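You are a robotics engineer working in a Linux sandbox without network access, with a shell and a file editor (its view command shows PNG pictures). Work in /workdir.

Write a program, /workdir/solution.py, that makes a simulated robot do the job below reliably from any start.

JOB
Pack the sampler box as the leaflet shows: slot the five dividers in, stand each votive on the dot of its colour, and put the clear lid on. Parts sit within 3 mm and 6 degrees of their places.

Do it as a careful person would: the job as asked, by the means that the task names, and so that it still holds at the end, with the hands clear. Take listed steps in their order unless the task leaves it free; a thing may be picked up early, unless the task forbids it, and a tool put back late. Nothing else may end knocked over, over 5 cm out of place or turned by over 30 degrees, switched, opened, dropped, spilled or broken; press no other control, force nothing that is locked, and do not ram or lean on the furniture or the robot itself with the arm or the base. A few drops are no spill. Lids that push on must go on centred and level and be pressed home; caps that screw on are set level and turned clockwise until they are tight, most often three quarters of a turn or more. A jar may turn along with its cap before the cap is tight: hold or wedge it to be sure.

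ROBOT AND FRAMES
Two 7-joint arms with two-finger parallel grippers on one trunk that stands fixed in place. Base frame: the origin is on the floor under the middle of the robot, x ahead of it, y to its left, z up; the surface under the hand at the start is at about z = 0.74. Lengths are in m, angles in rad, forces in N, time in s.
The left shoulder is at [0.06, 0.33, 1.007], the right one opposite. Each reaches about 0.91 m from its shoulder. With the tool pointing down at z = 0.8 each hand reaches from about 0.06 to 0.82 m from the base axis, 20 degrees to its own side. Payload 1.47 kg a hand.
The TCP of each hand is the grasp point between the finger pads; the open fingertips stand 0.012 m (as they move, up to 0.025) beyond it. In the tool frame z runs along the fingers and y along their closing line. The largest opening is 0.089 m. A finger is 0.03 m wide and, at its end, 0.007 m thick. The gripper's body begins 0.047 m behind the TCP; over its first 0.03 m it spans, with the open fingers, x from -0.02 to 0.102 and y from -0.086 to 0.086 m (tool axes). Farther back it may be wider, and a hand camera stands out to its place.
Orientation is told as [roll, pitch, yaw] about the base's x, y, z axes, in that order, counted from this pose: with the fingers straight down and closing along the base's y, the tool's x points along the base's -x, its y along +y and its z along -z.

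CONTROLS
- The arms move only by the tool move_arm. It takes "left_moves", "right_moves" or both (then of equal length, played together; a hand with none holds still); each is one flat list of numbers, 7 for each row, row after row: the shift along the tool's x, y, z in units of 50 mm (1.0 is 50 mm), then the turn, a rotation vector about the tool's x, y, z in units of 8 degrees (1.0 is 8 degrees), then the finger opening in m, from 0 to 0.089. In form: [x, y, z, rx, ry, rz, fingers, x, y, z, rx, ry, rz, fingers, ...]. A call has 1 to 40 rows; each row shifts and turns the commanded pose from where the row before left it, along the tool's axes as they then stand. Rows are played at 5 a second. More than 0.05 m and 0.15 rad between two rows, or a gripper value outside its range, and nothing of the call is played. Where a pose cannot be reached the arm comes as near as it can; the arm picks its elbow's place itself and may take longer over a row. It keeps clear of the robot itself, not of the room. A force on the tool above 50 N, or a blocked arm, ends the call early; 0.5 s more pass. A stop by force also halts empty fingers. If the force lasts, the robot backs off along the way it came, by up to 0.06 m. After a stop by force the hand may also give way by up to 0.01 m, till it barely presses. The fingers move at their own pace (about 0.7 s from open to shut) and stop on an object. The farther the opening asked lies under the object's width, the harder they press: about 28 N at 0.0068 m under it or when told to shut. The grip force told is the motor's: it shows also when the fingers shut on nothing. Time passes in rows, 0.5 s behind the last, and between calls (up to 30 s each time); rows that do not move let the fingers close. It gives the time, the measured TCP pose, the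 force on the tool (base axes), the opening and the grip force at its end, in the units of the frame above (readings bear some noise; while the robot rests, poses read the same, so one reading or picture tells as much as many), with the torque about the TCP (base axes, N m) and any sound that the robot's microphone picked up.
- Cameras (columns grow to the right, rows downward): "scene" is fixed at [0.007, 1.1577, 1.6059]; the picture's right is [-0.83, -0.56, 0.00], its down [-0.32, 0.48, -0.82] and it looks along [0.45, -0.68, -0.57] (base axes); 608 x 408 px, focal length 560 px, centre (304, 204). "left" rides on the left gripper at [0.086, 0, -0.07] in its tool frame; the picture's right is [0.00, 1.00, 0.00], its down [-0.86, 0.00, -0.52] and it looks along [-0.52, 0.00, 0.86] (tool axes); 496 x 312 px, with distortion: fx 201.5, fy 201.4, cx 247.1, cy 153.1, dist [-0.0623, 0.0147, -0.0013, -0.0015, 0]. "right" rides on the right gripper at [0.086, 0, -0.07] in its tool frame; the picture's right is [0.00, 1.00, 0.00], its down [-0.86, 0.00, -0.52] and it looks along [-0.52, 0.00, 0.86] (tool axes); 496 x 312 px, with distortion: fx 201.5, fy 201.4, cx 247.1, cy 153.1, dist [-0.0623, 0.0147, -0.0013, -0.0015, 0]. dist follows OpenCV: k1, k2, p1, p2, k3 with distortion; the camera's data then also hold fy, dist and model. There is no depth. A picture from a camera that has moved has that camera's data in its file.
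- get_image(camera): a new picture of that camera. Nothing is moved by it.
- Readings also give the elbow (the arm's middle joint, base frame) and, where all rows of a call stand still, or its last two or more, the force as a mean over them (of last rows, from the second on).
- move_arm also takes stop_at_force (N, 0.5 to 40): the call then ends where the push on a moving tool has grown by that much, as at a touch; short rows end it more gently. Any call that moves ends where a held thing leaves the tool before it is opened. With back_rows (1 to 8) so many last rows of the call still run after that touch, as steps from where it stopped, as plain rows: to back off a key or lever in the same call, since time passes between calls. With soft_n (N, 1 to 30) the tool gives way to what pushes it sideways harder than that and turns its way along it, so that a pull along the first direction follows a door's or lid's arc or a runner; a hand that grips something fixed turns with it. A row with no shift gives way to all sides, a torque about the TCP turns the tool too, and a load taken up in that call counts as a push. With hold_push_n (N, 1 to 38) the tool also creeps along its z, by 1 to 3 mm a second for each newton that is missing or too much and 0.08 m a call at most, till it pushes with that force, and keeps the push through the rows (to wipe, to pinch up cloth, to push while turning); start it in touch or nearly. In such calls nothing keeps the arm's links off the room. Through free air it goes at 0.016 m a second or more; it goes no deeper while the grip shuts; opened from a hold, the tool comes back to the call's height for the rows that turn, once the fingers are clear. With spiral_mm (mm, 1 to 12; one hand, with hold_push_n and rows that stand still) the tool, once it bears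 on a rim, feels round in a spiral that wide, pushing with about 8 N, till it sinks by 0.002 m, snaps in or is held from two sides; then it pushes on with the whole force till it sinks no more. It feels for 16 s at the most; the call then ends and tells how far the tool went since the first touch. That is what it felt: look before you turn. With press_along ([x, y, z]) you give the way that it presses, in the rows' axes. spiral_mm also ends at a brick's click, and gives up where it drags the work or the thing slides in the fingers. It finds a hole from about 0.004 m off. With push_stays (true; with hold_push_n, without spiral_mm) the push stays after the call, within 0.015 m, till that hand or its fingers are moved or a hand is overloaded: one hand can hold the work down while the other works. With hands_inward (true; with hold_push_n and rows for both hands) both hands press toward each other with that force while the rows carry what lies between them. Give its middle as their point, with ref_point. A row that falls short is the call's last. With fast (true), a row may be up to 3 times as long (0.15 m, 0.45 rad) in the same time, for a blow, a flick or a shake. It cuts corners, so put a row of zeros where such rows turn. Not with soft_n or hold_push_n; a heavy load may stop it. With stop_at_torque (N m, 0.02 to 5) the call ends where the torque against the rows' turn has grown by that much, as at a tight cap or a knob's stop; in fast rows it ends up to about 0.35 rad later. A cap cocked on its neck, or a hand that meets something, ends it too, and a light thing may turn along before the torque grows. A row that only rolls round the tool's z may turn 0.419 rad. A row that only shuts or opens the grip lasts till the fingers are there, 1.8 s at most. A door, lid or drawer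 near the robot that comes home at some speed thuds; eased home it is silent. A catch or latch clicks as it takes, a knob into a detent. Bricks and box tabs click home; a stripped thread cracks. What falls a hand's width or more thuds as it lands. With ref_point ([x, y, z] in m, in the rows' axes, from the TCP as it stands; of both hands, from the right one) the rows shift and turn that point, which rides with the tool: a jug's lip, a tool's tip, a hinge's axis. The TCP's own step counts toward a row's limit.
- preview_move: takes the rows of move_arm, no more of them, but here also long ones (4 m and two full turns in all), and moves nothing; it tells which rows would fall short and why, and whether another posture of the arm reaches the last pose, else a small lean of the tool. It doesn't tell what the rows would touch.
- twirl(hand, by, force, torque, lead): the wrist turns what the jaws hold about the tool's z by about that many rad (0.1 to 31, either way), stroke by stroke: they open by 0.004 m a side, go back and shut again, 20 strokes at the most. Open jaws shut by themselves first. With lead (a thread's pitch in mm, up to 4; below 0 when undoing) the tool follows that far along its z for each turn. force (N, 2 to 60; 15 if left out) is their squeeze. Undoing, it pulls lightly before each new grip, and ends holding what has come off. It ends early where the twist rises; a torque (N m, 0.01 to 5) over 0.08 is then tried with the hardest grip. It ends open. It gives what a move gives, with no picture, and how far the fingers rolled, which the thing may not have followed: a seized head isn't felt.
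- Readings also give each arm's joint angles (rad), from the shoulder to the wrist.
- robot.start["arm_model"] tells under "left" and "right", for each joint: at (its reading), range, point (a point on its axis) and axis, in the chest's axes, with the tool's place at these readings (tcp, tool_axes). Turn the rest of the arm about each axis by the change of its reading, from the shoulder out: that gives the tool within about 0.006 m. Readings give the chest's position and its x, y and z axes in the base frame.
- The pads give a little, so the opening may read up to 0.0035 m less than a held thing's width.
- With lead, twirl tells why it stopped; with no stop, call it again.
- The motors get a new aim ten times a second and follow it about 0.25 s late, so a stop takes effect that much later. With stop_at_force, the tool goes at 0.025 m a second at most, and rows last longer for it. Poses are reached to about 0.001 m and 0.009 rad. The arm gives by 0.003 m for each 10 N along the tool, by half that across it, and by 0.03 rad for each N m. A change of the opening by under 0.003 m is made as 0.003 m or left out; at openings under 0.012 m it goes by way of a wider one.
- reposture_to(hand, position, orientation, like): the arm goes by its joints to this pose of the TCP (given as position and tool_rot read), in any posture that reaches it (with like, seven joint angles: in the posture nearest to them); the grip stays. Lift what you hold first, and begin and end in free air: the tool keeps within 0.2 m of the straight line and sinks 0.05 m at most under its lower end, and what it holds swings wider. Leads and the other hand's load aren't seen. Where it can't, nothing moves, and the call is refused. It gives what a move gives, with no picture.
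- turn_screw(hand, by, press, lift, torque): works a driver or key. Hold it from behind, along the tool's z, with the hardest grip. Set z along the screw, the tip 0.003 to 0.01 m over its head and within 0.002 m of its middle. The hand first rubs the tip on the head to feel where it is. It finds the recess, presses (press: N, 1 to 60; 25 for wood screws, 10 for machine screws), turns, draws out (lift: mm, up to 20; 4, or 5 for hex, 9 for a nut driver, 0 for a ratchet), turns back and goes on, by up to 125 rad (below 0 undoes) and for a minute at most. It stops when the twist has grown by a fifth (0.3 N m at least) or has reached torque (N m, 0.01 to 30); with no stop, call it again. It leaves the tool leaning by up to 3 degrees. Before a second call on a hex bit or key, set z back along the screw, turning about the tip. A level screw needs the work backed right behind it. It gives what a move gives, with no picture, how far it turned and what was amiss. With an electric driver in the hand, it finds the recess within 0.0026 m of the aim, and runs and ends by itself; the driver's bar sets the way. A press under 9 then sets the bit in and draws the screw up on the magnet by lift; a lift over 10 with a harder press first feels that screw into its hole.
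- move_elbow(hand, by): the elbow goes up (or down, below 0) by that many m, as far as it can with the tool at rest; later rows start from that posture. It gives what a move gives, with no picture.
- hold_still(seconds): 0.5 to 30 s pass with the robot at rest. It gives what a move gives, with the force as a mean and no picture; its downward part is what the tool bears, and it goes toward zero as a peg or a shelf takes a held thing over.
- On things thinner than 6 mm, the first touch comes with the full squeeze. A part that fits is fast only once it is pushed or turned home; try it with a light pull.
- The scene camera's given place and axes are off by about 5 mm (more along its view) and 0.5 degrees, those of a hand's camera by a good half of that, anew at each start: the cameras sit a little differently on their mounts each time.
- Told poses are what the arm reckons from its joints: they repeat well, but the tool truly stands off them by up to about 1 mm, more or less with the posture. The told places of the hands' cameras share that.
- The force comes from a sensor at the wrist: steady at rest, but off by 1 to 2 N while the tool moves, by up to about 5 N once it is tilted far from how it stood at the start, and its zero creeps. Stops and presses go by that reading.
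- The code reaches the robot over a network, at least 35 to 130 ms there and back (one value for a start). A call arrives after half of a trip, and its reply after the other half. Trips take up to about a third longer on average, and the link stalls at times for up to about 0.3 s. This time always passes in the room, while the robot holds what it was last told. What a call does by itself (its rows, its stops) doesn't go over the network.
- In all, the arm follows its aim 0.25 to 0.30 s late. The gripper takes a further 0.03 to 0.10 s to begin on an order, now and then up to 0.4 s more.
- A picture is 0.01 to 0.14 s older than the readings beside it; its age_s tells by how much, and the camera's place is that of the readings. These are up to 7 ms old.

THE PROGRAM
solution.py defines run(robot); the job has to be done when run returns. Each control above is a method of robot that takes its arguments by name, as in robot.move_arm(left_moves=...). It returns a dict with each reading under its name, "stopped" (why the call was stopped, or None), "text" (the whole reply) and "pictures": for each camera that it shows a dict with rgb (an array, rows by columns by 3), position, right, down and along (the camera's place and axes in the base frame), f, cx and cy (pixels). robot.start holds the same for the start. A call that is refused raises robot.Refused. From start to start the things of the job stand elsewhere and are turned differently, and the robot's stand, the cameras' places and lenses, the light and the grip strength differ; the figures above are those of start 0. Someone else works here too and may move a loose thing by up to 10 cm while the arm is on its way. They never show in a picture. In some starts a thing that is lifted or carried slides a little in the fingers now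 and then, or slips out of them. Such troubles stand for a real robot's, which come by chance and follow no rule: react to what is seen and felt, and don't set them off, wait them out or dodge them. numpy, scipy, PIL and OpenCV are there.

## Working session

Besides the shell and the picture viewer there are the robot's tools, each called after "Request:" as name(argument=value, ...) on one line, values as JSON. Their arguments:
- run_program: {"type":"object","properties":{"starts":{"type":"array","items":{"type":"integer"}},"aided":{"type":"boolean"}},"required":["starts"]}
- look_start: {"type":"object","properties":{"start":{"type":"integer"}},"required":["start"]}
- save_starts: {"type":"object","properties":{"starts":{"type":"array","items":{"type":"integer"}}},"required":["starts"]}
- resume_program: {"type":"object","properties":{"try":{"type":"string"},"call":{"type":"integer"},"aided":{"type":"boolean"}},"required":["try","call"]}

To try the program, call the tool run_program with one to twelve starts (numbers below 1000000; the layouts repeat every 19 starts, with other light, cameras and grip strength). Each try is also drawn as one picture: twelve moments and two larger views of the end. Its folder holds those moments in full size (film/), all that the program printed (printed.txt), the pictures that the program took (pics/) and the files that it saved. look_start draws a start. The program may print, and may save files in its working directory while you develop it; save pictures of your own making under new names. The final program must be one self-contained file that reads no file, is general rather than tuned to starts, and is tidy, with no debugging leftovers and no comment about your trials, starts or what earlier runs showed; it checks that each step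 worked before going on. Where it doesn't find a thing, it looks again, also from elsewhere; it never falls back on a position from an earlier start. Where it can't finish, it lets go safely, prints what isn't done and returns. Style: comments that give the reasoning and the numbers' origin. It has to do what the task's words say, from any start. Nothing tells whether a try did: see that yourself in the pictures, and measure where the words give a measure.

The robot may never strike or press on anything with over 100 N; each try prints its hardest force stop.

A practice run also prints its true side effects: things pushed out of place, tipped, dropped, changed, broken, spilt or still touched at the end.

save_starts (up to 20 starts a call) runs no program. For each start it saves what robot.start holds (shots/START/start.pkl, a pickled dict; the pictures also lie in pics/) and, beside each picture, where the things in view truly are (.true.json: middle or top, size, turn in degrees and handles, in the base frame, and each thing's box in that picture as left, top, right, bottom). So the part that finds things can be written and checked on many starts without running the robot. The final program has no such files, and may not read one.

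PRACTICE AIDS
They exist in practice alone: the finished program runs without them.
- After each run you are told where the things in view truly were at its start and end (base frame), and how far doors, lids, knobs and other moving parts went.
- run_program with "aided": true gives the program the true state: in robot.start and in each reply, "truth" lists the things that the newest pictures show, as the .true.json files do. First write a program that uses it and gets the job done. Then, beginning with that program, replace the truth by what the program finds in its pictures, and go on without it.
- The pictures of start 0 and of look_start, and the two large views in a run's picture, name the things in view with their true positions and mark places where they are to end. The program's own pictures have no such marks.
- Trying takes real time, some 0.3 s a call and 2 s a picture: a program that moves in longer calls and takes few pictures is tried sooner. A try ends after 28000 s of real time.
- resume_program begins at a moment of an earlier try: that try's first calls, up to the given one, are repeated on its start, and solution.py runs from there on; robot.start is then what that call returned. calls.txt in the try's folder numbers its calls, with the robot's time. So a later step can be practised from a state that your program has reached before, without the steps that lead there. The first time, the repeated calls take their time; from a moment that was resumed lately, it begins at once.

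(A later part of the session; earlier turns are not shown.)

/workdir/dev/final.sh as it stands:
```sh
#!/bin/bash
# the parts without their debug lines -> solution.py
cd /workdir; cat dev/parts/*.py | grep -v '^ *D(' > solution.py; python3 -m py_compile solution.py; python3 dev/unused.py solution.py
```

```bash
cd /workdir/dev; for s in 420 439 444; do echo "== $s"; grep -n "aside \w*(\|inspected\|PRINT\|LOST\|^turned" ../runs/046_start$s/dbg.txt | cut -c1-150; done; grep -c "^turned" ../runs/046*/dbg.txt; ./final.sh; wc ../solution.py; sed -n 1,225p ../solution.py
```

```text
== 420
424:PRINT stand votive 6 (white) on its dot: the fingers did not find the part
444:inspected white(626.9 203.3 774.0 | -0.00 -0.00 1.00) sup 0.01 n 1
582:inspected yellow(819.4 199.7 769.1 | 0.72 -0.03 0.69) sup 0.92 n 122
596:aside yellow(400.0 150.0 758.0 | 1.00 0.00 0.00)
614:inspected yellow(399.9 149.9 758.2 | 1.00 0.01 0.05) sup 0.92 n 120
630:aside yellow(400.0 270.0 765.0 | 0.00 0.00 1.00)
811:PRINT The box is packed and closed.
== 439
600:PRINT stand votive 9 (red) on its dot: the fingers did not find the part
611:inspected red(677.4 404.0 762.7 | 0.00 0.00 1.00) sup 0.00 n 0
651:inspected yellow(818.9 198.5 769.1 | 0.71 -0.02 0.70) sup 0.86 n 114
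666:aside yellow(400.0 150.0 758.0 | 1.00 0.00 0.00)
684:inspected yellow(400.3 150.9 758.3 | 1.00 -0.01 0.04) sup 0.82 n 106
700:aside yellow(400.0 270.0 765.0 | 0.00 0.00 1.00)
879:PRINT The box is packed and closed.
== 444
507:inspected purple(818.5 232.3 769.5 | 0.74 0.00 0.67) sup 0.94 n 124
521:aside purple(370.0 150.0 758.0 | 1.00 0.00 0.00)
540:inspected purple(365.6 146.6 758.6 | 1.00 0.00 0.02) sup 0.95 n 123
556:aside purple(460.0 240.0 765.0 | 0.00 0.00 1.00)
673:inspected green(521.2 356.8 769.0 | 0.00 0.00 1.00) sup 0.00 n 0
803:PRINT The box is packed and closed.
../runs/046_start420/dbg.txt:0
../runs/046_start439/dbg.txt:0
../runs/046_start440/dbg.txt:0
../runs/046_start441/dbg.txt:0
../runs/046_start443/dbg.txt:0
../runs/046_start444/dbg.txt:0
../runs/046_start445/dbg.txt:0
../runs/046_start446/dbg.txt:0
  2232  13647 112960 ../solution.py
"""Pack the votive sampler: five dividers, twelve votives, the clear lid.

Everything is found with the two hand cameras. A rough place comes from colours or
bright lines; a model of the thing's edges is then fitted to the pictures. Before a
part is set in, one picture shows both the part in the fingers and the box, so that
the errors of the arm and of the camera's mount cancel. Every step is looked at
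afterwards, and the next step is chosen from what is seen.

Lengths are in m and angles in rad, in the base frame unless a comment says otherwise.
"""
import collections
import contextlib
import copy
import itertools

import cv2
import numpy as np
from scipy import ndimage
from scipy.spatial.transform import Rotation

# ---------------------------------------------------------------- the things' sizes
# All of these were measured in rectified close-up pictures of the parts.
TABLE = 0.74                      # given with the task
BOARD = TABLE + 0.008             # top of the two boards that the parts come on
FLOOR = TABLE + 0.007             # the box's floor, which bears the dots
LEDGE = TABLE + 0.020             # the step round the box on which the lid rests
RIM = TABLE + 0.0348              # top of the box's walls
BASE_HALF = np.array([0.116, 0.090])       # half length and width below the ledge
RIM_HALF = np.array([0.1121, 0.0861])      # and above it
PITCH = 0.052                     # from dot to dot, and from groove to groove
DOT_RADIUS = 0.014
# The leaflet's rows, in its order. The pattern is the same after half a turn.
PATTERN = (("blue", "green", "yellow", "red"),
           ("purple", "white", "white", "purple"),
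           ("red", "yellow", "green", "blue"))
CELLS = [(np.array([(i - 1.5) * PITCH, (j - 1) * PITCH]), colour)
         for j, row in enumerate(PATTERN) for i, colour in enumerate(row)]
LONG, SHORT = 0.214, 0.162        # the dividers' lengths
DIVIDER_THICK, DIVIDER_HIGH = 0.003, 0.028
RAIL_HIGH = 0.012                 # they come standing in two slotted rails
# Middle, direction and length of each divider in the box. The long ones are notched
# from above and the short ones from below, so the long ones go in first.
SLOTS = ([(np.array([0.0, y]), 0.0, LONG) for y in (-PITCH / 2, PITCH / 2)]
         + [(np.array([x, 0.0]), np.pi / 2, SHORT) for x in (-PITCH, 0.0, PITCH)])
VOTIVE_RADIUS, VOTIVE_HIGH, WICK = 0.019, 0.050, 0.007
FOOT_RADIUS, BEVEL = 0.018, 0.0007         # a votive tapers, and its rims are eased
LID_HIGH = 0.0495                 # the lid is as long and as wide as the box's base
LID_HAZE = 0.25                   # the share of white that it adds to what is seen through it
KNOB_RADIUS, KNOB_NECK, KNOB_HIGH = 0.012, 0.013, 0.0245     # the head sits on a neck
HEAD_HEIGHT = (KNOB_NECK + KNOB_HIGH) / 2
LEAFLET_WIDE, LEAFLET_HIGH, LEAFLET_SLOPE = 0.42, 0.297, np.radians(56)

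UP = np.array([0.0, 0.0, 1.0])
TOOL_DOWN = np.diag([-1.0, 1.0, -1.0])     # the tool's axes at roll = pitch = yaw = 0


class Trouble(Exception):
    """A step did not go as planned; the caller looks again and tries anew."""


class FellShort(Trouble):
    """The arm came only near to the pose that was asked."""


# ------------------------------------------------------------------------ geometry
def unit(v):
    return v / np.maximum(np.linalg.norm(v, axis=-1, keepdims=True), 1e-12)


def wrap(angle, period=2 * np.pi):
    return (angle + period / 2) % period - period / 2


def turn(vector):
    return cv2.Rodrigues(np.array(vector, float))[0]


def turn_z(angle):
    return turn([0.0, 0.0, angle])


def turn_between(a, b):
    """The shortest turn that takes the unit vector a to b."""
    across = np.cross(a, b)
    return turn(unit(across) * np.arctan2(np.linalg.norm(across), a @ b))


def heading(angle):
    return np.array([np.cos(angle), np.sin(angle), 0.0])


def axes_along(axis, hint=(1.0, 0.1, 0.0)):
    """Axes whose z is this axis and whose x points toward the hint."""
    x = unit(hint - axis * (axis @ hint))
    return np.c_[x, np.cross(axis, x), axis]


class Pose:
    """A place p and axes R (as columns). pose @ pose chains, pose @ points maps."""

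    def __init__(self, p=(0.0, 0.0, 0.0), R=np.eye(3)):
        self.p, self.R = np.array(p, float), np.array(R, float)

    def __matmul__(self, other):
        if isinstance(other, Pose):
            return Pose(self.p + self.R @ other.p, self.R @ other.R)
        return np.asarray(other, float) @ self.R.T + self.p

    def inverse(self):
        return Pose(-self.R.T @ self.p, self.R.T)

    def shifted(self, by):
        return Pose(self.p + by, self.R)

    def at_height(self, z):
        return Pose([self.p[0], self.p[1], z], self.R)

    def nudged(self, step):
        """Shifted by step[:3] and turned by step[3:], both along its own axes."""
        return self @ Pose(step[:3], turn(step[3:]))

    def step_to(self, other):
        between = self.inverse() @ other
        return np.r_[between.p, Rotation.from_matrix(between.R).as_rotvec()]

    @property
    def yaw(self):
        return np.arctan2(self.R[1, 0], self.R[0, 0])


def flat_pose(x, y, yaw, z=0.0):
    return Pose([x, y, z], turn_z(yaw))


def line_between(a, b, share):
    return np.asarray(a, float) * (1 - share) + np.asarray(b, float) * share


def line_points(a, b, count):
    """Points spread along a line, clear of its ends."""
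    return line_between(a, b, (np.arange(count)[:, None] + 0.5) / count)


def ring(count):
    angle = np.arange(count) * 2 * np.pi / count
    return np.c_[np.cos(angle), np.sin(angle), np.zeros(count)]


def block_corners(low, high):
    return np.array(list(itertools.product(*zip(low, high))))


# --------------------------------------------------------------------- the gripper
WIDE_OPEN = 0.089
# Where a hand's camera is told to sit: the task's figures, with the further digit that
# the pictures' data give. Its true place is measured at the start.
TOLD_MOUNT = Pose([0.0863, 0.0, -0.0698], turn([0.0, np.radians(-31.15), 0.0]) @ turn_z(np.pi / 2))


def tip_reach(opening):
    """How far the fingertips stand beyond the TCP (felt on the table at these openings)."""
    return np.interp(opening, [0.0, 0.02, 0.036, 0.046, 0.06, 0.089],
                     [0.0245, 0.0256, 0.0248, 0.0237, 0.0211, 0.0125])


PADS = (tip_reach(2 * VOTIVE_RADIUS) - 0.009) * UP        # their middle is 9 mm behind the tips


def finger_blocks(opening):
    """Blocks (low and high corner, tool axes) round the fingers and their links.

    Felt against the table's edge: a finger is 7 mm thick for its last 6 mm only, then
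    14 mm, and 40 mm above the tip its link runs outward at 45 degrees.
    """
    half, tip = opening / 2, tip_reach(opening)
    one_side = [([-0.015, half, tip - 0.006], [0.015, half + 0.007, tip]),
                ([-0.015, half, tip - 0.040], [0.015, half + 0.0142, tip - 0.006]),
                ([-0.016, half, tip - 0.050], [0.016, half + 0.024, tip - 0.040]),
                ([-0.019, half, tip - 0.080], [0.019, half + 0.042, tip - 0.050])]
    other_side = [([lo[0], -hi[1], lo[2]], [hi[0], -lo[1], hi[2]]) for lo, hi in one_side]
    return np.array(one_side + other_side)


# The body's first 30 mm as the task gives them, with the camera's bar split off, then
# the housing and the wrist as the scene camera shows them, taken generously.
BODY_BLOCKS = np.array([([-0.020, -0.086, -0.080], [0.020, 0.086, -0.047]),
                        ([0.0, -0.020, -0.110], [0.104, 0.020, -0.047]),
                        ([-0.040, -0.060, -0.170], [0.060, 0.060, -0.075]),
                        ([-0.075, -0.050, -0.300], [0.050, 0.050, -0.115])])


def gripper_blocks(opening):
    return np.r_[finger_blocks(opening), BODY_BLOCKS]


def gripper_corners(opening):
    return np.concatenate([block_corners(*block) for block in gripper_blocks(opening)])


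class Room:
    """Measures the gripper's gap to a cloud of points and a level floor; below 0 they overlap."""

    PLENTY = 0.012

    def __init__(self, cloud, floor, opening):
        self.cloud, self.floor = cloud, floor
        self.blocks, self.corners = gripper_blocks(opening), gripper_corners(opening)
        self.low, self.high = self.corners.min(0) - self.PLENTY, self.corners.max(0) + self.PLENTY

    def gap(self, tool):
        points = tool.inverse() @ self.cloud
        points = points[np.all((points > self.low) & (points < self.high), axis=1)][:, None]
        beyond = np.maximum(self.blocks[:, 0] - points, points - self.blocks[:, 1])
        gaps = np.linalg.norm(np.maximum(beyond, 0), axis=2) + np.minimum(beyond.max(2), 0)
        return min(gaps.min(initial=self.PLENTY), (tool @ self.corners)[:, 2].min() - self.floor)


def block_cloud(pose, low, high):
    """Points 6 mm apart on the top and the sides of a block."""
    ticks = [np.linspace(a, b, int((b - a) / 0.006) + 2) for a, b in zip(low, high)]
    grid = np.stack(np.meshgrid(*ticks), -1).reshape(-1, 3)
    return pose @ grid[np.any(grid[:, :2] == low[:2], axis=1) | np.any(grid == high, axis=1)]


# ------------------------------------------------------------------------ pictures
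```

```bash
cd /workdir; grep -n -i "start \|starts\|trial\|run \|runs\|debug\|truth\|earlier\|open(\|pickle\|D(" solution.py | cut -c1-160; echo; awk 'length>110' solution.py | wc -l; cat dev/parts/30_box.py dev/parts/45_lid.py | grep -v '^ *D('
```

```text
112:    def shifted(self, by):
118:    def nudged(self, step):
173:    14 mm, and 40 mm above the tip its link runs outward at 45 degrees.
218:def block_cloud(pose, low, high):
221:    grid = np.stack(np.meshgrid(*ticks), -1).reshape(-1, 3)
274:                outline = cv2.convexHull(np.round(self.project(corners)).astype(np.int32))
336:        self.xy = np.stack(np.meshgrid(np.arange(low[0], high[0], step),
346:    def shifted(self, image, by):
379:    offsets = np.arange(-round(reach / step) - pad, round(reach / step) + pad + 1) * step
381:    slope = ndimage.gaussian_filter1d(view.sample(view.rgb, across, cv2.INTER_CUBIC),
388:        strength = ndimage.uniform_filter1d(np.clip(strength, -12, 12), 11, axis=0)
410:        edges.append(Edges(pose @ line_points(middle - span, middle + span, count),
428:        edges.append(Edges(points, np.cross(axis, outward), unit(points - middle), inside,
432:        edges.append(Edges(line_points(foot + foot_radius * out, top + top_radius * out, 8),
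456:                    parts.append(np.sum((view.project(points) - found) * normal, 1)[good])
496:        edges.append(Edges(box @ points, np.cross(UP, circle) @ box.R.T, circle @ box.R.T, colour,
504:        edges.append(Edges(box @ line_points(middle - span, middle + span, 24),
507:        slot, cells = slot_pose(box, index), round(SLOTS[index][2] / PITCH)
510:        edges.append(Edges(slot @ points, slot.R[:, 0], side * slot.R[:, 1], brighter=True))
516:    around = view.without([votive.moved(box).hull() for votive in filled.values()])
521:        return [votive.moved(flat_pose(*x)).top_edges(16, votive.colour) for votive in filled.values()]
540:        score = sum(chart.shifted(layers[colour, FLOOR + VOTIVE_HIGH * (index in filled)], axes @ xy)
542:        score += sum(chart.shifted(brown, axes @ xy) for xy in rim) / 3
552:        view.camera = view.tool @ mount.nudged(x[3:])
558:    return mount.nudged(fit.x[3:]), flat_pose(*fit.x[:3]), fit
583:        flank = [line_points([start + 0.002, y, 0], [end - 0.002, y, 0], int((end - start) / 0.004))
592:    fit = Fit(views, lambda x, view: divider_edges(pose.nudged(x), length), np.zeros(6), spread, (4, 3, 2, 2))
593:    return pose.nudged(fit.x), fit
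602:        rise = ndimage.gaussian_filter1d(view.sample(view.rgb, pixels)[:, 2], 2, order=1)
603:        merit += (-1) ** number * rise * ndimage.minimum_filter1d(view.sees(pixels), 15)
604:    slid = fit_divider([view], plain[0].shifted(slides[merit.argmax()] * along), length, spread)
617:        spin = cv2.getRotationMatrix2D((middle, middle), -np.degrees(yaw), 1)
622:        total = cv2.blur(ridge, (1, round(SHORT / step)), borderType=cv2.BORDER_CONSTANT)
625:            cover = {length: np.convolve(ridge[:, j] - 0.4, np.ones(round(length / step)), "same")
630:            found.append((cover[length].max(), pose, length))
632:    for _, pose, length in sorted(found, key=lambda item: -item[0]):
634:            dividers.append((pose, length))
645:    stands = (pose.shifted(rise * toward_eye).nudged([0, 0, 0, 0, slope, 0]) for rise, slope in
657:        disc = cv2.getStructuringElement(cv2.MORPH_ELLIPSE, (round(size / chart.step) | 1,) * 2)
665:            hints.append((flat_pose(*xy.mean(0), np.arctan2(axes[1, 1], axes[0, 1]), z), length))
671:    def fitted(face):
672:        fit = Fit(views, lambda x, _: rectangle_edges(face.nudged(x), half, 14, brighter=True),
674:        return face.nudged(fit.x), fit
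678:    face, fit = max((fitted(strip.nudged([end * (seen - length) / 2, across, 0, roll, 0, 0]))
682:    def notched(side):
703:    def moved(self, pose):
706:    def shifted(self, by):
707:        return self.moved(Pose(by))
734:    def cloud(self):
777:    fit = Fit(views, lambda x, _: [guess.shifted(np.r_[x, 0.0]).top_edges(40)],
779:    return guess.shifted(np.r_[fit.x, 0.0]), fit
854:    share = sum(np.clip(10 * (chart.shifted(light, within * out) - chart.shifted(light, beyond * out)), -1, 1)
855:                * chart.shifted(white, within * out) for out in ring(20)) / 20
862:    merits.append(("white", white_tops(view, chart) / 0.72))
864:        merits.append(("white", colour_patches(view, chart, "bright") / 0.4))
867:        peaks = (merit > 1) & (merit == ndimage.maximum_filter(merit, round(0.04 / chart.step)))
870:    return [votive for _, votive in sorted(hints, key=lambda hint: -hint[0])]
892:        score = sum(chart.shifted(rise, by) for by in along) / len(along)
899:def leaflet_cloud(foot):
902:    across, up = (grid.ravel() for grid in np.meshgrid(np.linspace(-half, half, 61),
927:def fit_lid(views, lid, spread, reaches=(3, 2, 2), pivot=None):
931:    def moved(x):
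932:        return pivot.nudged(x) @ pivot.inverse() @ lid
934:    fit = Fit(views, lambda x, view: lid_edges(moved(x)) + knob_edges(moved(x), view),
936:    return moved(fit.x), fit
939:def fit_held_lid(view, hold):
943:    def fitted(slide, tilt):
944:        lid = pads.nudged([0, 0, slide, 0, tilt, 0]) @ pads.inverse() @ view.tool @ hold
945:        return fit_lid([view], lid, [0.001, 0.0001, 0.0005, 0.001, 0.005, 0.01], pivot=pads)
947:    as_taken = fitted(0.0, 0.0)
950:    slid = max((fitted(slide, tilt) for slide in np.arange(7) * 0.0015
961:    peaks = np.argwhere((merit > 0.25) & (merit == ndimage.maximum_filter(merit, round(0.04 / chart.step))))
962:    return [np.r_[chart.xy[i, j], z] for i, j in sorted(peaks, key=lambda peak: -merit[tuple(peak)])]
974:def search_lid(views, head, most_tilt):
986:            light = ndimage.uniform_filter1d(view.sample(blue, pixels), 15, axis=2)
997:    fits = [fit_lid(views, lid, [0.002, 0.002, 0.002, 0.02, 0.02, 0.02], (4, 3, 2, 2))
998:            for lid in sorted(lids, key=score)[-5:]]
1043:        start = robot.start
1080:        self.slides.append(((self.pose @ TOLD_MOUNT).inverse() @ camera.p)[2])
1086:    def posed(self, point, twist=0.0, lean=0.0):
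1141:        if start is self.aim:
1171:                self.aim = self.aim.nudged(0.3 * self.aim.step_to(self.pose))
1178:            self.unreached.append(goal)
1202:        Left to itself the elbow drifts, and the first joint may then run into its end.
1214:    def lifted(self, pose):
1218:        return pose.shifted(UP * max(0.0, CARRY_HEIGHT - pose.p[2], OVER_ALL - lowest))
1232:    def check_load(self):
1249:            axes = self.posed(target, twist, lean + extra).R
1253:                pose = pose.shifted(ray * (CARRY_HEIGHT - pose.p[2]) / ray[2])
1288:    def lid_in_hand(self):
1295:        clouds = [votive.cloud() for votive in self.votives + self.packed() if votive is not but]
1296:        clouds += [block_cloud(pose, [-length / 2, -0.002, -DIVIDER_HIGH], [length / 2, 0.002, 0.0])
1299:            clouds.append(block_cloud(self.box, [*-BASE_HALF, TABLE], [*BASE_HALF, RIM]))
1301:            clouds.append(block_cloud(self.lid, [*-BASE_HALF, -LID_HIGH], [*BASE_HALF, 0.0]))
1303:            clouds.append(leaflet_cloud(self.leaflet))
1306:    def packed(self):
1307:        return [votive.moved(self.box) for votive in self.filled.values()]
1316:        return arm.posed([x, self.parking_y(arm), 1.02], twist)
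1348:        upright = arm.lifted(arm.posed(pose.p - WRIST_BACK * pose.R[:, 2] * [1, 1, 0], arm.twist(pose)))
1352:        return pose.shifted([min(limit - pose.p[0], 0.0), 0, 0])
1359:        ends = [arm.lifted(arm.aim), arm.lifted(goal)]
1369:            if pose and room.gap(arm.lifted(pose)) >= Room.PLENTY:
1371:                    self.travel(self.use(arm), arm.lifted(pose))
1376:        return sorted(self.arms, key=lambda arm: np.linalg.norm(point - arm.shoulder))
1381:        arm = self.working if self.working and self.working.reaches(self.working.posed(target)) else arms[0]
1457:                    self.dividers.append((pose, length))
1492:    def measure_lid(self, head):
1496:            looks.append((view, knob_hints(view, Chart(head - 0.13, head + 0.13, 0.002), head[2])[:3]))
1502:                lid, fit = search_lid(views, point, most_tilt)
1507:    def find_lid(self):
1532:                return not nearest_votive(self.packed(), missing, hint.middle, 0.03)
1540:            clear = in_front(view, votive, self.votives + hints + self.packed())
1542:                kept.append(votive)
1549:                kept.append(fitted)
1552:                kept.append(votive)
1566:            views.append(in_front(view, votive, self.votives + self.packed()))
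1604:        room = ndimage.distance_transform_edt(np.pad(grey, 1))[1:-1, 1:-1] * chart.step
1605:        room = ndimage.minimum_filter1d(room, round(length / chart.step) + 1)
1614:                chosen.append(spots[i])
1654:def votive_hold(colour, tilt, depth, beyond=0.0):
1660:def divider_hold():
1670:def divider_load(length, hold, widths=FACE_WIDTHS):
1671:    return Load(hold, divider_hull(hold, length), widths)
1700:        load.hold = load.hold.shifted(short_by * [1, 0, 1])       # the fingers centre it along y
1705:        arm.move(grasp.shifted(out * clear_at))
1707:        arm.move(grasp.shifted(out * (clear_at + 0.015)), step=0.012)
1708:        arm.check_load()
1713:        arm.move(arm.aim.shifted(way_out(arm.aim) * rise), step=0.02)
1719:        self.travel(arm, load.taken_at.shifted(0.045 * out))
1720:        arm.feel(load.taken_at.shifted(-0.003 * out), 4)
1732:                    self.votives.append(Votive(colour, place))
1739:        arm.move(arm.aim.shifted(out * (arm.lifted(arm.aim).p[2] - arm.aim.p[2]) / out[2]), step=0.015)
1743:        load = divider_load(length, divider_hold())
1751:        self.travel(arm, grasp_at(divider).shifted(0.05 * UP) @ Pose([(length - SHORT) / 2, 0.0, 0.0]))
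1766:        along, hold = divider.R[:, 0], divider_hold()
1783:                    plans.append((merit, Handover(giver, grasp, taker, pinch_at, meeting)))
1790:        self.find_lid()           # it stands close to the rack
1793:        by_edges = divider_load(length, grasp.inverse() @ divider, EDGE_WIDTHS)
1794:        by_faces = divider_load(length, pinch_at.inverse() @ meeting)
1802:        self.travel(giver, grasp.shifted(0.06 * UP))
1808:        giver.check_load()
1810:        self.travel(taker, pinch_at.shifted(0.04 * way_out(pinch_at)))
1813:        self.dividers.append((place, length))
1825:        self.travel(arm, (slot() @ hold.inverse()).shifted(UP * (DIVIDER_HIGH + 0.014)))
1827:            arm.check_load()
1841:            arm.move((slot() @ hold.inverse()).shifted(UP * (DIVIDER_HIGH + 0.007)))
1845:            arm.check_load()
1862:            pose, fit = max((fit_divider([view], slot.shifted(rise * UP), length, SLOTTED_DIVIDER)
1865:                self.slotted.add(index)
1867:        self.dividers.append((pose, length))
1888:            if arm.reaches(tool) and arm.reaches(tool.shifted(0.085 * way_out(tool))):
1922:        hold = votive_hold(None, np.radians(55), 0.012, TIP_HOLD)
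1929:        at_start = self.room_at(votive, self.opening_for(votive))
1933:            hold = votive_hold(votive.colour, tilt, pinch_depth(tilt, BOX_REACH))
1939:                plans.append((merit, arm, hold))
1944:        at_start = self.room_at(votive, self.opening_for(votive))
1948:            hold = votive_hold(votive.colour, tilt, depth, 0.0 if votive.upright else TIP_HOLD)
1951:                plans.append((min(gap, 0.006) - 0.002 * abs(tilt) + 0.002 * (arm is self.left), arm, hold))
1967:        for seen in sorted(wanted, key=lambda votive: (votive.colour != colour, apart[votive])):
1985:        self.travel(arm, grasp.shifted(0.085 * way_out(grasp)))
1997:            clear = in_front(view, votive, self.votives + self.packed())
1998:            fitted, _ = fit_votive([clear], votive.shifted(rise * UP), KNOWN_LEVEL, 0.003)
2003:        self.travel(arm, grasp.shifted(0.085 * way_out(grasp)))
2004:        self.take(arm, grasp, Load(hold, hold.hull(), (0.031, 0.041)), 0.045)
2009:        arm.check_load()
2011:        as_taken = arm.load.hold.moved(view.tool)
2020:        return view, held.moved(view.tool.inverse())
2024:        arm.feel(tool.shifted(-0.004 * UP), 4)
2025:        arm.check_load()
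2037:            self.travel(arm, tool.shifted(UP * (OVER_ALL - FLOOR)))
2040:                self.find_box(view, [hold.moved(view.tool).hull()])
2043:        self.votives.append(self.on_dot(index))
2056:        self.travel(arm, arm.lifted(tool))
2059:        self.travel(arm, tool.shifted(0.03 * UP))
2062:        self.votives.append(votive)
2071:            self.filled[index] = votive.moved(self.box.inverse())
2073:            self.votives.append(votive)
2080:            views.append(view.without(hidden))
2084:            self.check_votive(views, index, votive.moved(self.box), 0.0028 if self.closed else 0.0023)
2096:    def take_lid(self):
2097:        self.find_lid()
2106:            if all(arm.reaches(pose) and arm.reaches(pose.shifted(0.08 * UP)) and room.gap(pose) > 0.003
2109:                plans.append((cost, arm, hold))
2114:        self.travel(arm, (self.lid @ hold.inverse()).shifted(0.07 * UP))
2115:        lid, fit = fit_lid([arm.look()], self.lid, [0.003, 0.003, 0.0005, 1e-6, 1e-6, 0.02], (4, 3, 2))
2119:        self.take(arm, lid @ hold.inverse(), Load(hold, lid_hull(hold), (0.018, 0.028), LID_HAZE), 0.03)
2126:            self.take_lid()
2132:        self.travel(arm, (self.lid_seat(arm, hold) @ hold.inverse()).shifted(UP * (OVER_ALL - LEDGE)))
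2134:            arm.check_load()
2136:            held, fit = fit_held_lid(view, arm.load.hold)
2143:            arm.move((seat @ hold.inverse()).shifted(UP * (RIM - LEDGE + 0.005)), step=0.012)
2146:        arm.check_load()
2153:        lid, fit = fit_lid([view], seat, [0.002, 0.002, 0.002, 0.02, 0.02, 0.02])
2160:            self.take_lid()
2181:        for index in sorted(set(range(len(SLOTS))) - self.slotted):
2183:        empty = sorted(set(range(len(CELLS))) - set(self.filled))
2205:                method(*arguments)

0
# ------------------------------------------------------------------ seeing the box
def cell_point(box, index, z):
    return box @ np.r_[CELLS[index][0], z]


def slot_pose(box, index):
    """Where a divider belongs: the middle of its top edge, with x along it."""
    middle, angle, _ = SLOTS[index]
    return box @ flat_pose(*middle, angle, FLOOR + DIVIDER_HIGH)


def box_edges(box, view, filled=(), slotted=()):
    """The rims of the free dots, the box's outline and its dividers' tops in this view."""
    eye, circle, edges = box.inverse() @ view.camera.p, ring(20), []
    # A dot shows where the line of sight clears the walls and the dividers.
    fences = [(axis, sign * (RIM_HALF[axis] - 0.008)) for axis in (0, 1) for sign in (-1, 1)]
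    fences += [(int(SLOTS[index][2] == LONG), SLOTS[index][0].sum()) for index in slotted]
    for index, (xy, colour) in enumerate(CELLS):
        points = np.r_[xy, FLOOR] + DOT_RADIUS * circle
        at_rim = line_between(points, eye, (RIM - FLOOR) / (eye[2] - FLOOR))
        shown = np.all([(at_rim[:, axis] - at) * np.sign(xy[axis] - at) > 0.003
                        for axis, at in fences], axis=0)
< truncated lines 222-267 >
... enumerate(CELLS) if colour != "white")
        score += sum(chart.shifted(brown, axes @ xy) for xy in rim) / 3
        if score.max() > best:
            best = score.max()
            box = flat_pose(*chart.xy[np.unravel_index(score.argmax(), score.shape)], yaw)
    return box


def fit_mount(views, mount, box):
    """The camera's true place on the hand, from views of the empty box from several sides."""
    def model(x, view):
        view.camera = view.tool @ mount.nudged(x[3:])
        return box_edges(flat_pose(*x[:3]), view)

    # The task puts the mount's error at about 3 mm and 0.3 degrees.
    fit = Fit(views, model, [*box.p[:2], box.yaw, 0, 0, 0, 0, 0, 0],
              [0.01, 0.01, 0.1] + [0.003] * 3 + [0.005] * 3, (7, 5, 3, 2, 2))
    return mount.nudged(fit.x[3:]), flat_pose(*fit.x[:3]), fit


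# ------------------------------------------------------------- seeing the dividers
NOTCH = 0.0056                    # width of a notch's or a groove's funnel at its mouth


def divider_hull(pose, length):
    return pose @ block_corners([-length / 2, -DIVIDER_THICK / 2, -DIVIDER_HIGH],
                                [length / 2, DIVIDER_THICK / 2, 0.0])


def divider_stops(length):
    """Where along a divider its bright top face begins and ends, by turns."""
    cuts = [-PITCH, 0.0, PITCH] if length == LONG else []
    return [-length / 2] + [cut + side * NOTCH / 2 for cut in cuts for side in (-1, 1)] + [length / 2]


def divider_edges(pose, length):
    """The sides and the ends of a divider's top face; pose is that face's middle."""
    stops = divider_stops(length)
    x_axis, y_axis = pose.R.T[:2]
    edges = []
    for side, ends in ((-1, stops[::2]), (1, stops[1::2])):
        y = side * DIVIDER_THICK / 2
        flank = [line_points([start + 0.002, y, 0], [end - 0.002, y, 0], int((end - start) / 0.004))
                 for start, end in zip(stops[::2], stops[1::2])]
        across = [line_points([x, -0.0007, 0], [x, 0.0007, 0], 4) for x in ends]
        edges += [Edges(pose @ np.concatenate(flank), x_axis, side * y_axis, brighter=True),
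                  Edges(pose @ np.concatenate(across), y_axis, side * x_axis, brighter=True)]
    return edges


def fit_divider(views, pose, length, spread):
    fit = Fit(views, lambda x, view: divider_edges(pose.nudged(x), length), np.zeros(6), spread, (4, 3, 2, 2))
    return pose.nudged(fit.x), fit


def measure_divider(view, pose, length, spread):
    """Fit a divider that lies in line with the camera, and may be 15 mm off lengthwise."""
    plain = fit_divider([view], pose, length, spread)
    along, slides, merit = plain[0].R[:, 0], np.arange(-0.015, 0.015, 0.0002)[:, None], 0.0
    for number, stop in enumerate(divider_stops(length)):
        pixels = view.project(plain[0].p + (stop + slides) * along)
        rise = ndimage.gaussian_filter1d(view.sample(view.rgb, pixels)[:, 2], 2, order=1)
        merit += (-1) ** number * rise * ndimage.minimum_filter1d(view.sees(pixels), 15)
    slid = fit_divider([view], plain[0].shifted(slides[merit.argmax()] * along), length, spread)
    # A notch has a step on either side, so a slide has to explain clearly more of the picture.
    return slid if slid[1].count > plain[1].count + 2 else plain


def search_dividers(view, near):
    """Rough (pose, length) of the standing dividers in view, taken to be as high as in the rack."""
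    chart, z = Chart(near[:2] - 0.24, near[:2] + 0.24, 0.0013), BOARD + DIVIDER_HIGH
    pixels = view.project(chart.points(z))
    light = np.log(view.sample(view.balanced[..., 2].copy(), pixels) + 0.05)
    pale = ((view.sample(view.saturation, pixels) < 0.27) & view.sees(pixels)).astype(np.float32)
    step, middle, found = chart.step, (len(light) - 1) / 2, []
    for yaw in np.arange(0, np.pi, np.radians(1.5)):
        spin = cv2.getRotationMatrix2D((middle, middle), -np.degrees(yaw), 1)
        turned, allowed = (cv2.warpAffine(layer, spin, layer.shape) for layer in (light, pale))
        # How much whiter (0 to 1) a point is than the ground 4 mm to either side.
        ground = np.maximum(np.roll(turned, 3, 1), np.roll(turned, -3, 1))
        ridge = cv2.dilate(np.clip((turned - ground) / 0.15, 0, 1) * allowed, np.ones((1, 2)))
        total = cv2.blur(ridge, (1, round(SHORT / step)), borderType=cv2.BORDER_CONSTANT)
        for _, j in np.argwhere((total > 0.6) & (total == cv2.dilate(total, np.ones((71, 11))))):
            # Lay both lengths along the line: the right one covers the ridge and no more.
            cover = {length: np.convolve(ridge[:, j] - 0.4, np.ones(round(length / step)), "same")
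                     for length in (SHORT, LONG)}
            length = max(cover, key=lambda key: cover[key].max())
            place = (np.array([cover[length].argmax(), j - 0.5, middle]) - middle) * step
            pose = flat_pose(*(chart.low + middle * step), yaw, z) @ Pose(place)
            found.append((cover[length].max(), pose, length))
    dividers = []
    for _, pose, length in sorted(found, key=lambda item: -item[0]):
        if not any(np.all(np.abs(other.inverse() @ pose.p)[:2] < [0.12, 0.012]) for other, _ in dividers):
            dividers.append((pose, length))
    return dividers


def fit_standing_divider(views, eye, pose, length):
    """Fit a divider seen from eye. It is in the rack unless another stand explains clearly more.

    One that has slipped may stand on the rails, with one end in a slot, or on the table.
    """
    racked = fit_divider(views, pose, length, [0.003, 0.003, 1e-6, 1e-6, 1e-6, 0.03])
    toward_eye = (eye - pose.p) / (eye - pose.p)[2]
    stands = (pose.shifted(rise * toward_eye).nudged([0, 0, 0, 0, slope, 0]) for rise, slope in
              ((RAIL_HIGH, 0.0), (0.009, -0.11), (0.009, 0.11), (TABLE - BOARD, 0.0)))
    other = max((fit_divider(views, stand, length, [0.004, 0.004, 0.004, 1e-6, 0.05, 0.03])
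                 for stand in stands), key=lambda pair: pair[1].count)
    return other if other[1].support > racked[1].support + 0.1 else racked


def face_hints(view, chart, z):
    """(pose, length) of the white strips at about height z that may be a fallen divider's face."""
    bright = view.sample(view.masks["bright"] * view.clear, view.project(chart.points(z))) > 0.5
    # Closing fills the notches; opening then takes away the tops of standing dividers.
    for how, size in ((cv2.MORPH_CLOSE, 0.006), (cv2.MORPH_OPEN, 0.014)):
        disc = cv2.getStructuringElement(cv2.MORPH_ELLIPSE, (round(size / chart.step) | 1,) * 2)
        bright = cv2.morphologyEx(np.uint8(bright), how, disc)
    labels, count = ndimage.label(bright)
    hints = []
    for xy in (chart.xy[labels == label + 1] for label in range(count)):
        spreads, axes = np.linalg.eigh(np.cov(xy.T))
        width, length = np.sqrt(12 * np.abs(spreads))         # as for a filled rectangle
        if width < 2 * DIVIDER_HIGH and 0.6 * SHORT < length < 1.3 * LONG:
            hints.append((flat_pose(*xy.mean(0), np.arctan2(axes[1, 1], axes[0, 1]), z), length))
    return hints


def fit_fallen_divider(views, strip, seen, length):
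    """Fit a divider that lies or leans at a strip of the length seen. Its +y face is the upper one."""
    def fitted(face):
        fit = Fit(views, lambda x, _: rectangle_edges(face.nudged(x), half, 14, brighter=True),
                  np.zeros(6), [0.01, 0.01, 0.02, 0.4, 0.05, 0.05], (9, 6, 4, 2.5, 2))
        return face.nudged(fit.x), fit

    # A strip that is partly hidden, or joined with a neighbour, still has one true end and side.
    half = (length / 2, DIVIDER_HIGH / 2)
    face, fit = max((fitted(strip.nudged([end * (seen - length) / 2, across, 0, roll, 0, 0]))
                     for end in (-1, 1) for across in (-0.01, 0.0, 0.01) for roll in (-0.6, 0.0, 0.6)),
                    key=lambda pair: pair[1].count)

    def notched(side):
        """How much darker than the card round them the notches' places are in this half."""
        notches = [-PITCH, 0.0, PITCH] if length == LONG else [-PITCH / 2, PITCH / 2]
        points = face @ np.array([line_points([x - 0.007, side * half[1] / 2, 0],
                                              [x + 0.007, side * half[1] / 2, 0], 20) for x in notches])
        blues = np.array([view.sample(view.rgb, view.project(points))[..., 2] for view in views])
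        return np.sum(blues.max(2) - blues[..., 5:-5].min(2))

    top = max((-1, 1), key=notched) * (1 if length == LONG else -1)
    return face @ Pose([0.0, top * half[1], -DIVIDER_THICK / 2],
                       axes_along(np.array([0.0, top, 0.0]), (-top, 0.0, 0.0))), fit


# ---------------------------------------------------- seeing the leaflet and the lid
def find_leaflet(views):
    """The middle of the leaflet's lower edge, with x pointing into it, or None."""
    chart = Chart([0.55, -0.5], [1.1, 0.6], 0.003)
    rise = seen_by = 0
    for view in views:
        pixels = view.project(chart.points(TABLE))
        light = np.log(view.sample(view.balanced.min(2), pixels) + 0.05)
        seen = cv2.erode(np.float32(view.sees(pixels)), np.ones((9, 1)), borderValue=0)
        # Paper is paler than the table. The lightest of the ground before a point is
        # taken, since a printed line is no step.
        ground = np.max([np.roll(light, rows, 0) for rows in (1, 2, 3)], axis=0)
        paper = np.roll(view.sample(view.saturation, pixels) < 0.12, -1, 0)
        rise += np.float32(np.clip((np.roll(light, -1, 0) - ground) / 0.2, 0, 1) * paper * seen)
        seen_by += seen
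    rise /= np.maximum(seen_by, 1)
    best, foot = 0.45, None       # the share of the edge that must show
    for yaw in np.radians(np.arange(-20, 20.5, 1.0)):
        along = np.linspace(-0.5, 0.5, 57)[:, None] * LEAFLET_WIDE * heading(yaw + np.pi / 2)
        score = sum(chart.shifted(rise, by) for by in along) / len(along)
        if score.max() > best:
            best = score.max()
            foot = flat_pose(*chart.xy[np.unravel_index(score.argmax(), score.shape)], yaw, TABLE)
    return foot


def leaflet_cloud(foot):
    """Points on the wedge that bears the leaflet: its sloping face and its two sides."""
    half = LEAFLET_WIDE / 2 + 0.004
    across, up = (grid.ravel() for grid in np.meshgrid(np.linspace(-half, half, 61),
                                                       np.linspace(0, LEAFLET_HIGH, 43)))
    face = np.c_[up * np.cos(LEAFLET_SLOPE), across, up * np.sin(LEAFLET_SLOPE)]
    sides = [face[np.abs(across) == half] * [1, 1, share] for share in np.linspace(0, 0.9, 10)]
    return foot @ np.concatenate([face, *sides])


def lid_hull(lid):
    """lid is the middle of the top face, with x along the lid."""
    return lid @ block_corners([*-BASE_HALF, -LID_HIGH], [*BASE_HALF, 0.0])


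def knob_hull(lid):
    return lid @ block_corners([-KNOB_RADIUS, -KNOB_RADIUS, 0.0], [KNOB_RADIUS, KNOB_RADIUS, KNOB_HIGH])


def lid_edges(lid):
    """The top face's edges. The clear plastic adds only about 6 grey levels of blue."""
    return rectangle_edges(lid, BASE_HALF, 100, faint=True)


def knob_edges(lid, view):
    return cone_edges(view, lid @ (KNOB_NECK * UP), lid @ (KNOB_HIGH * UP), KNOB_RADIUS, KNOB_RADIUS)


def fit_lid(views, lid, spread, reaches=(3, 2, 2), pivot=None):
    """Fit the lid; spread is for shifts along and turns about the pivot's axes (or its own)."""
    pivot = pivot or lid

    def moved(x):
        return pivot.nudged(x) @ pivot.inverse() @ lid

    fit = Fit(views, lambda x, view: lid_edges(moved(x)) + knob_edges(moved(x), view),
              np.zeros(6), spread, reaches)
    return moved(fit.x), fit


def fit_held_lid(view, hold):
    """Between the pads the knob can only slide and turn in their plane, or spin a little."""
    pads = view.tool @ Pose(PADS)

    def fitted(slide, tilt):
        lid = pads.nudged([0, 0, slide, 0, tilt, 0]) @ pads.inverse() @ view.tool @ hold
        return fit_lid([view], lid, [0.001, 0.0001, 0.0005, 0.001, 0.005, 0.01], pivot=pads)

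    as_taken = fitted(0.0, 0.0)
    if as_taken[1].support > 0.65:
        return as_taken
    slid = max((fitted(slide, tilt) for slide in np.arange(7) * 0.0015
                for tilt in np.radians(np.arange(-6, 7))), key=lambda pair: pair[1].support)
    return slid if slid[1].support > as_taken[1].support + 0.1 else as_taken


def knob_hints(view, chart, z):
    """Points at height z where a knob's brass head shows; the likeliest first."""
    brass = view.sample(view.masks["brass"] * view.clear, view.project(chart.points(z)))
    brass = cv2.morphologyEx(brass, cv2.MORPH_CLOSE, np.ones((9, 9)))       # fills a highlight
    merit = (cv2.GaussianBlur(brass, (0, 0), 0.006 / chart.step)
             - 2 * cv2.GaussianBlur(brass, (0, 0), 0.02 / chart.step))
    peaks = np.argwhere((merit > 0.25) & (merit == ndimage.maximum_filter(merit, round(0.04 / chart.step))))
    return [np.r_[chart.xy[i, j], z] for i, j in sorted(peaks, key=lambda peak: -merit[tuple(peak)])]


def crossing(views, points):
    """The point nearest to each camera's line of sight to its point, and how far they miss it."""
    rays = [unit(point - view.camera.p) for view, point in zip(views, points)]
    across = np.concatenate([np.eye(3) - np.outer(ray, ray) for ray in rays])
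    offsets = np.concatenate([part @ point for part, point in zip(np.split(across, len(rays)), points)])
    point = np.linalg.lstsq(across, offsets, rcond=None)[0]
    return point, np.linalg.norm(across @ point - offsets)


def search_lid(views, head, most_tilt):
    """Fit the knob's head near this point, then try the outline round it at every turn and tilt."""
    hang = Pose(-HEAD_HEIGHT * UP)
    head = Fit(views, lambda x, view: knob_edges(Pose(x) @ hang, view), head, [0.004] * 3, (6, 4, 3, 2)).x
    blues = [cv2.GaussianBlur(view.rgb[..., 2], (0, 0), 0.6) for view in views]
    strips = np.array([edges.points + np.linspace(-0.003, 0.003, 5)[:, None, None] * edges.outward
                       for edges in lid_edges(Pose())])

    def score(lid):
        total = 0
        for view, blue in zip(views, blues):
            pixels = view.project(lid @ strips)
            light = ndimage.uniform_filter1d(view.sample(blue, pixels), 15, axis=2)
            step = np.max(light[:, :-2] - light[:, 2:], axis=1)
            # Steps much stronger than the plastic's belong to other things.
            total += np.sum((step > 2.5) & (step < 25) & view.sees(pixels[:, 2]))
        return total

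    # Steps of 1.5 and 3 degrees keep the outline within the strips.
    steps = np.arange(-8, 9) * np.radians(3)
    tilts = [turn([a, b, 0.0]) for a in steps for b in steps if np.hypot(a, b) <= most_tilt]
    yaws = np.radians(np.arange(0, 180, 1.5))
    lids = [Pose(head, tilt @ turn_z(yaw)) @ hang for tilt in tilts for yaw in yaws]
    fits = [fit_lid(views, lid, [0.002, 0.002, 0.002, 0.02, 0.02, 0.02], (4, 3, 2, 2))
            for lid in sorted(lids, key=score)[-5:]]
    return max(fits, key=lambda pair: pair[1].support)
```

```bash
cd /workdir; grep -nE '\bD\(|\bP\(|\bF\(|\bV\(|truth|pickle|open\(' solution.py; md5sum solution.py; cp solution.py dev/final_v1.py
```

```text
eb74eda6737ab694cd067e485da38a53  solution.py
```

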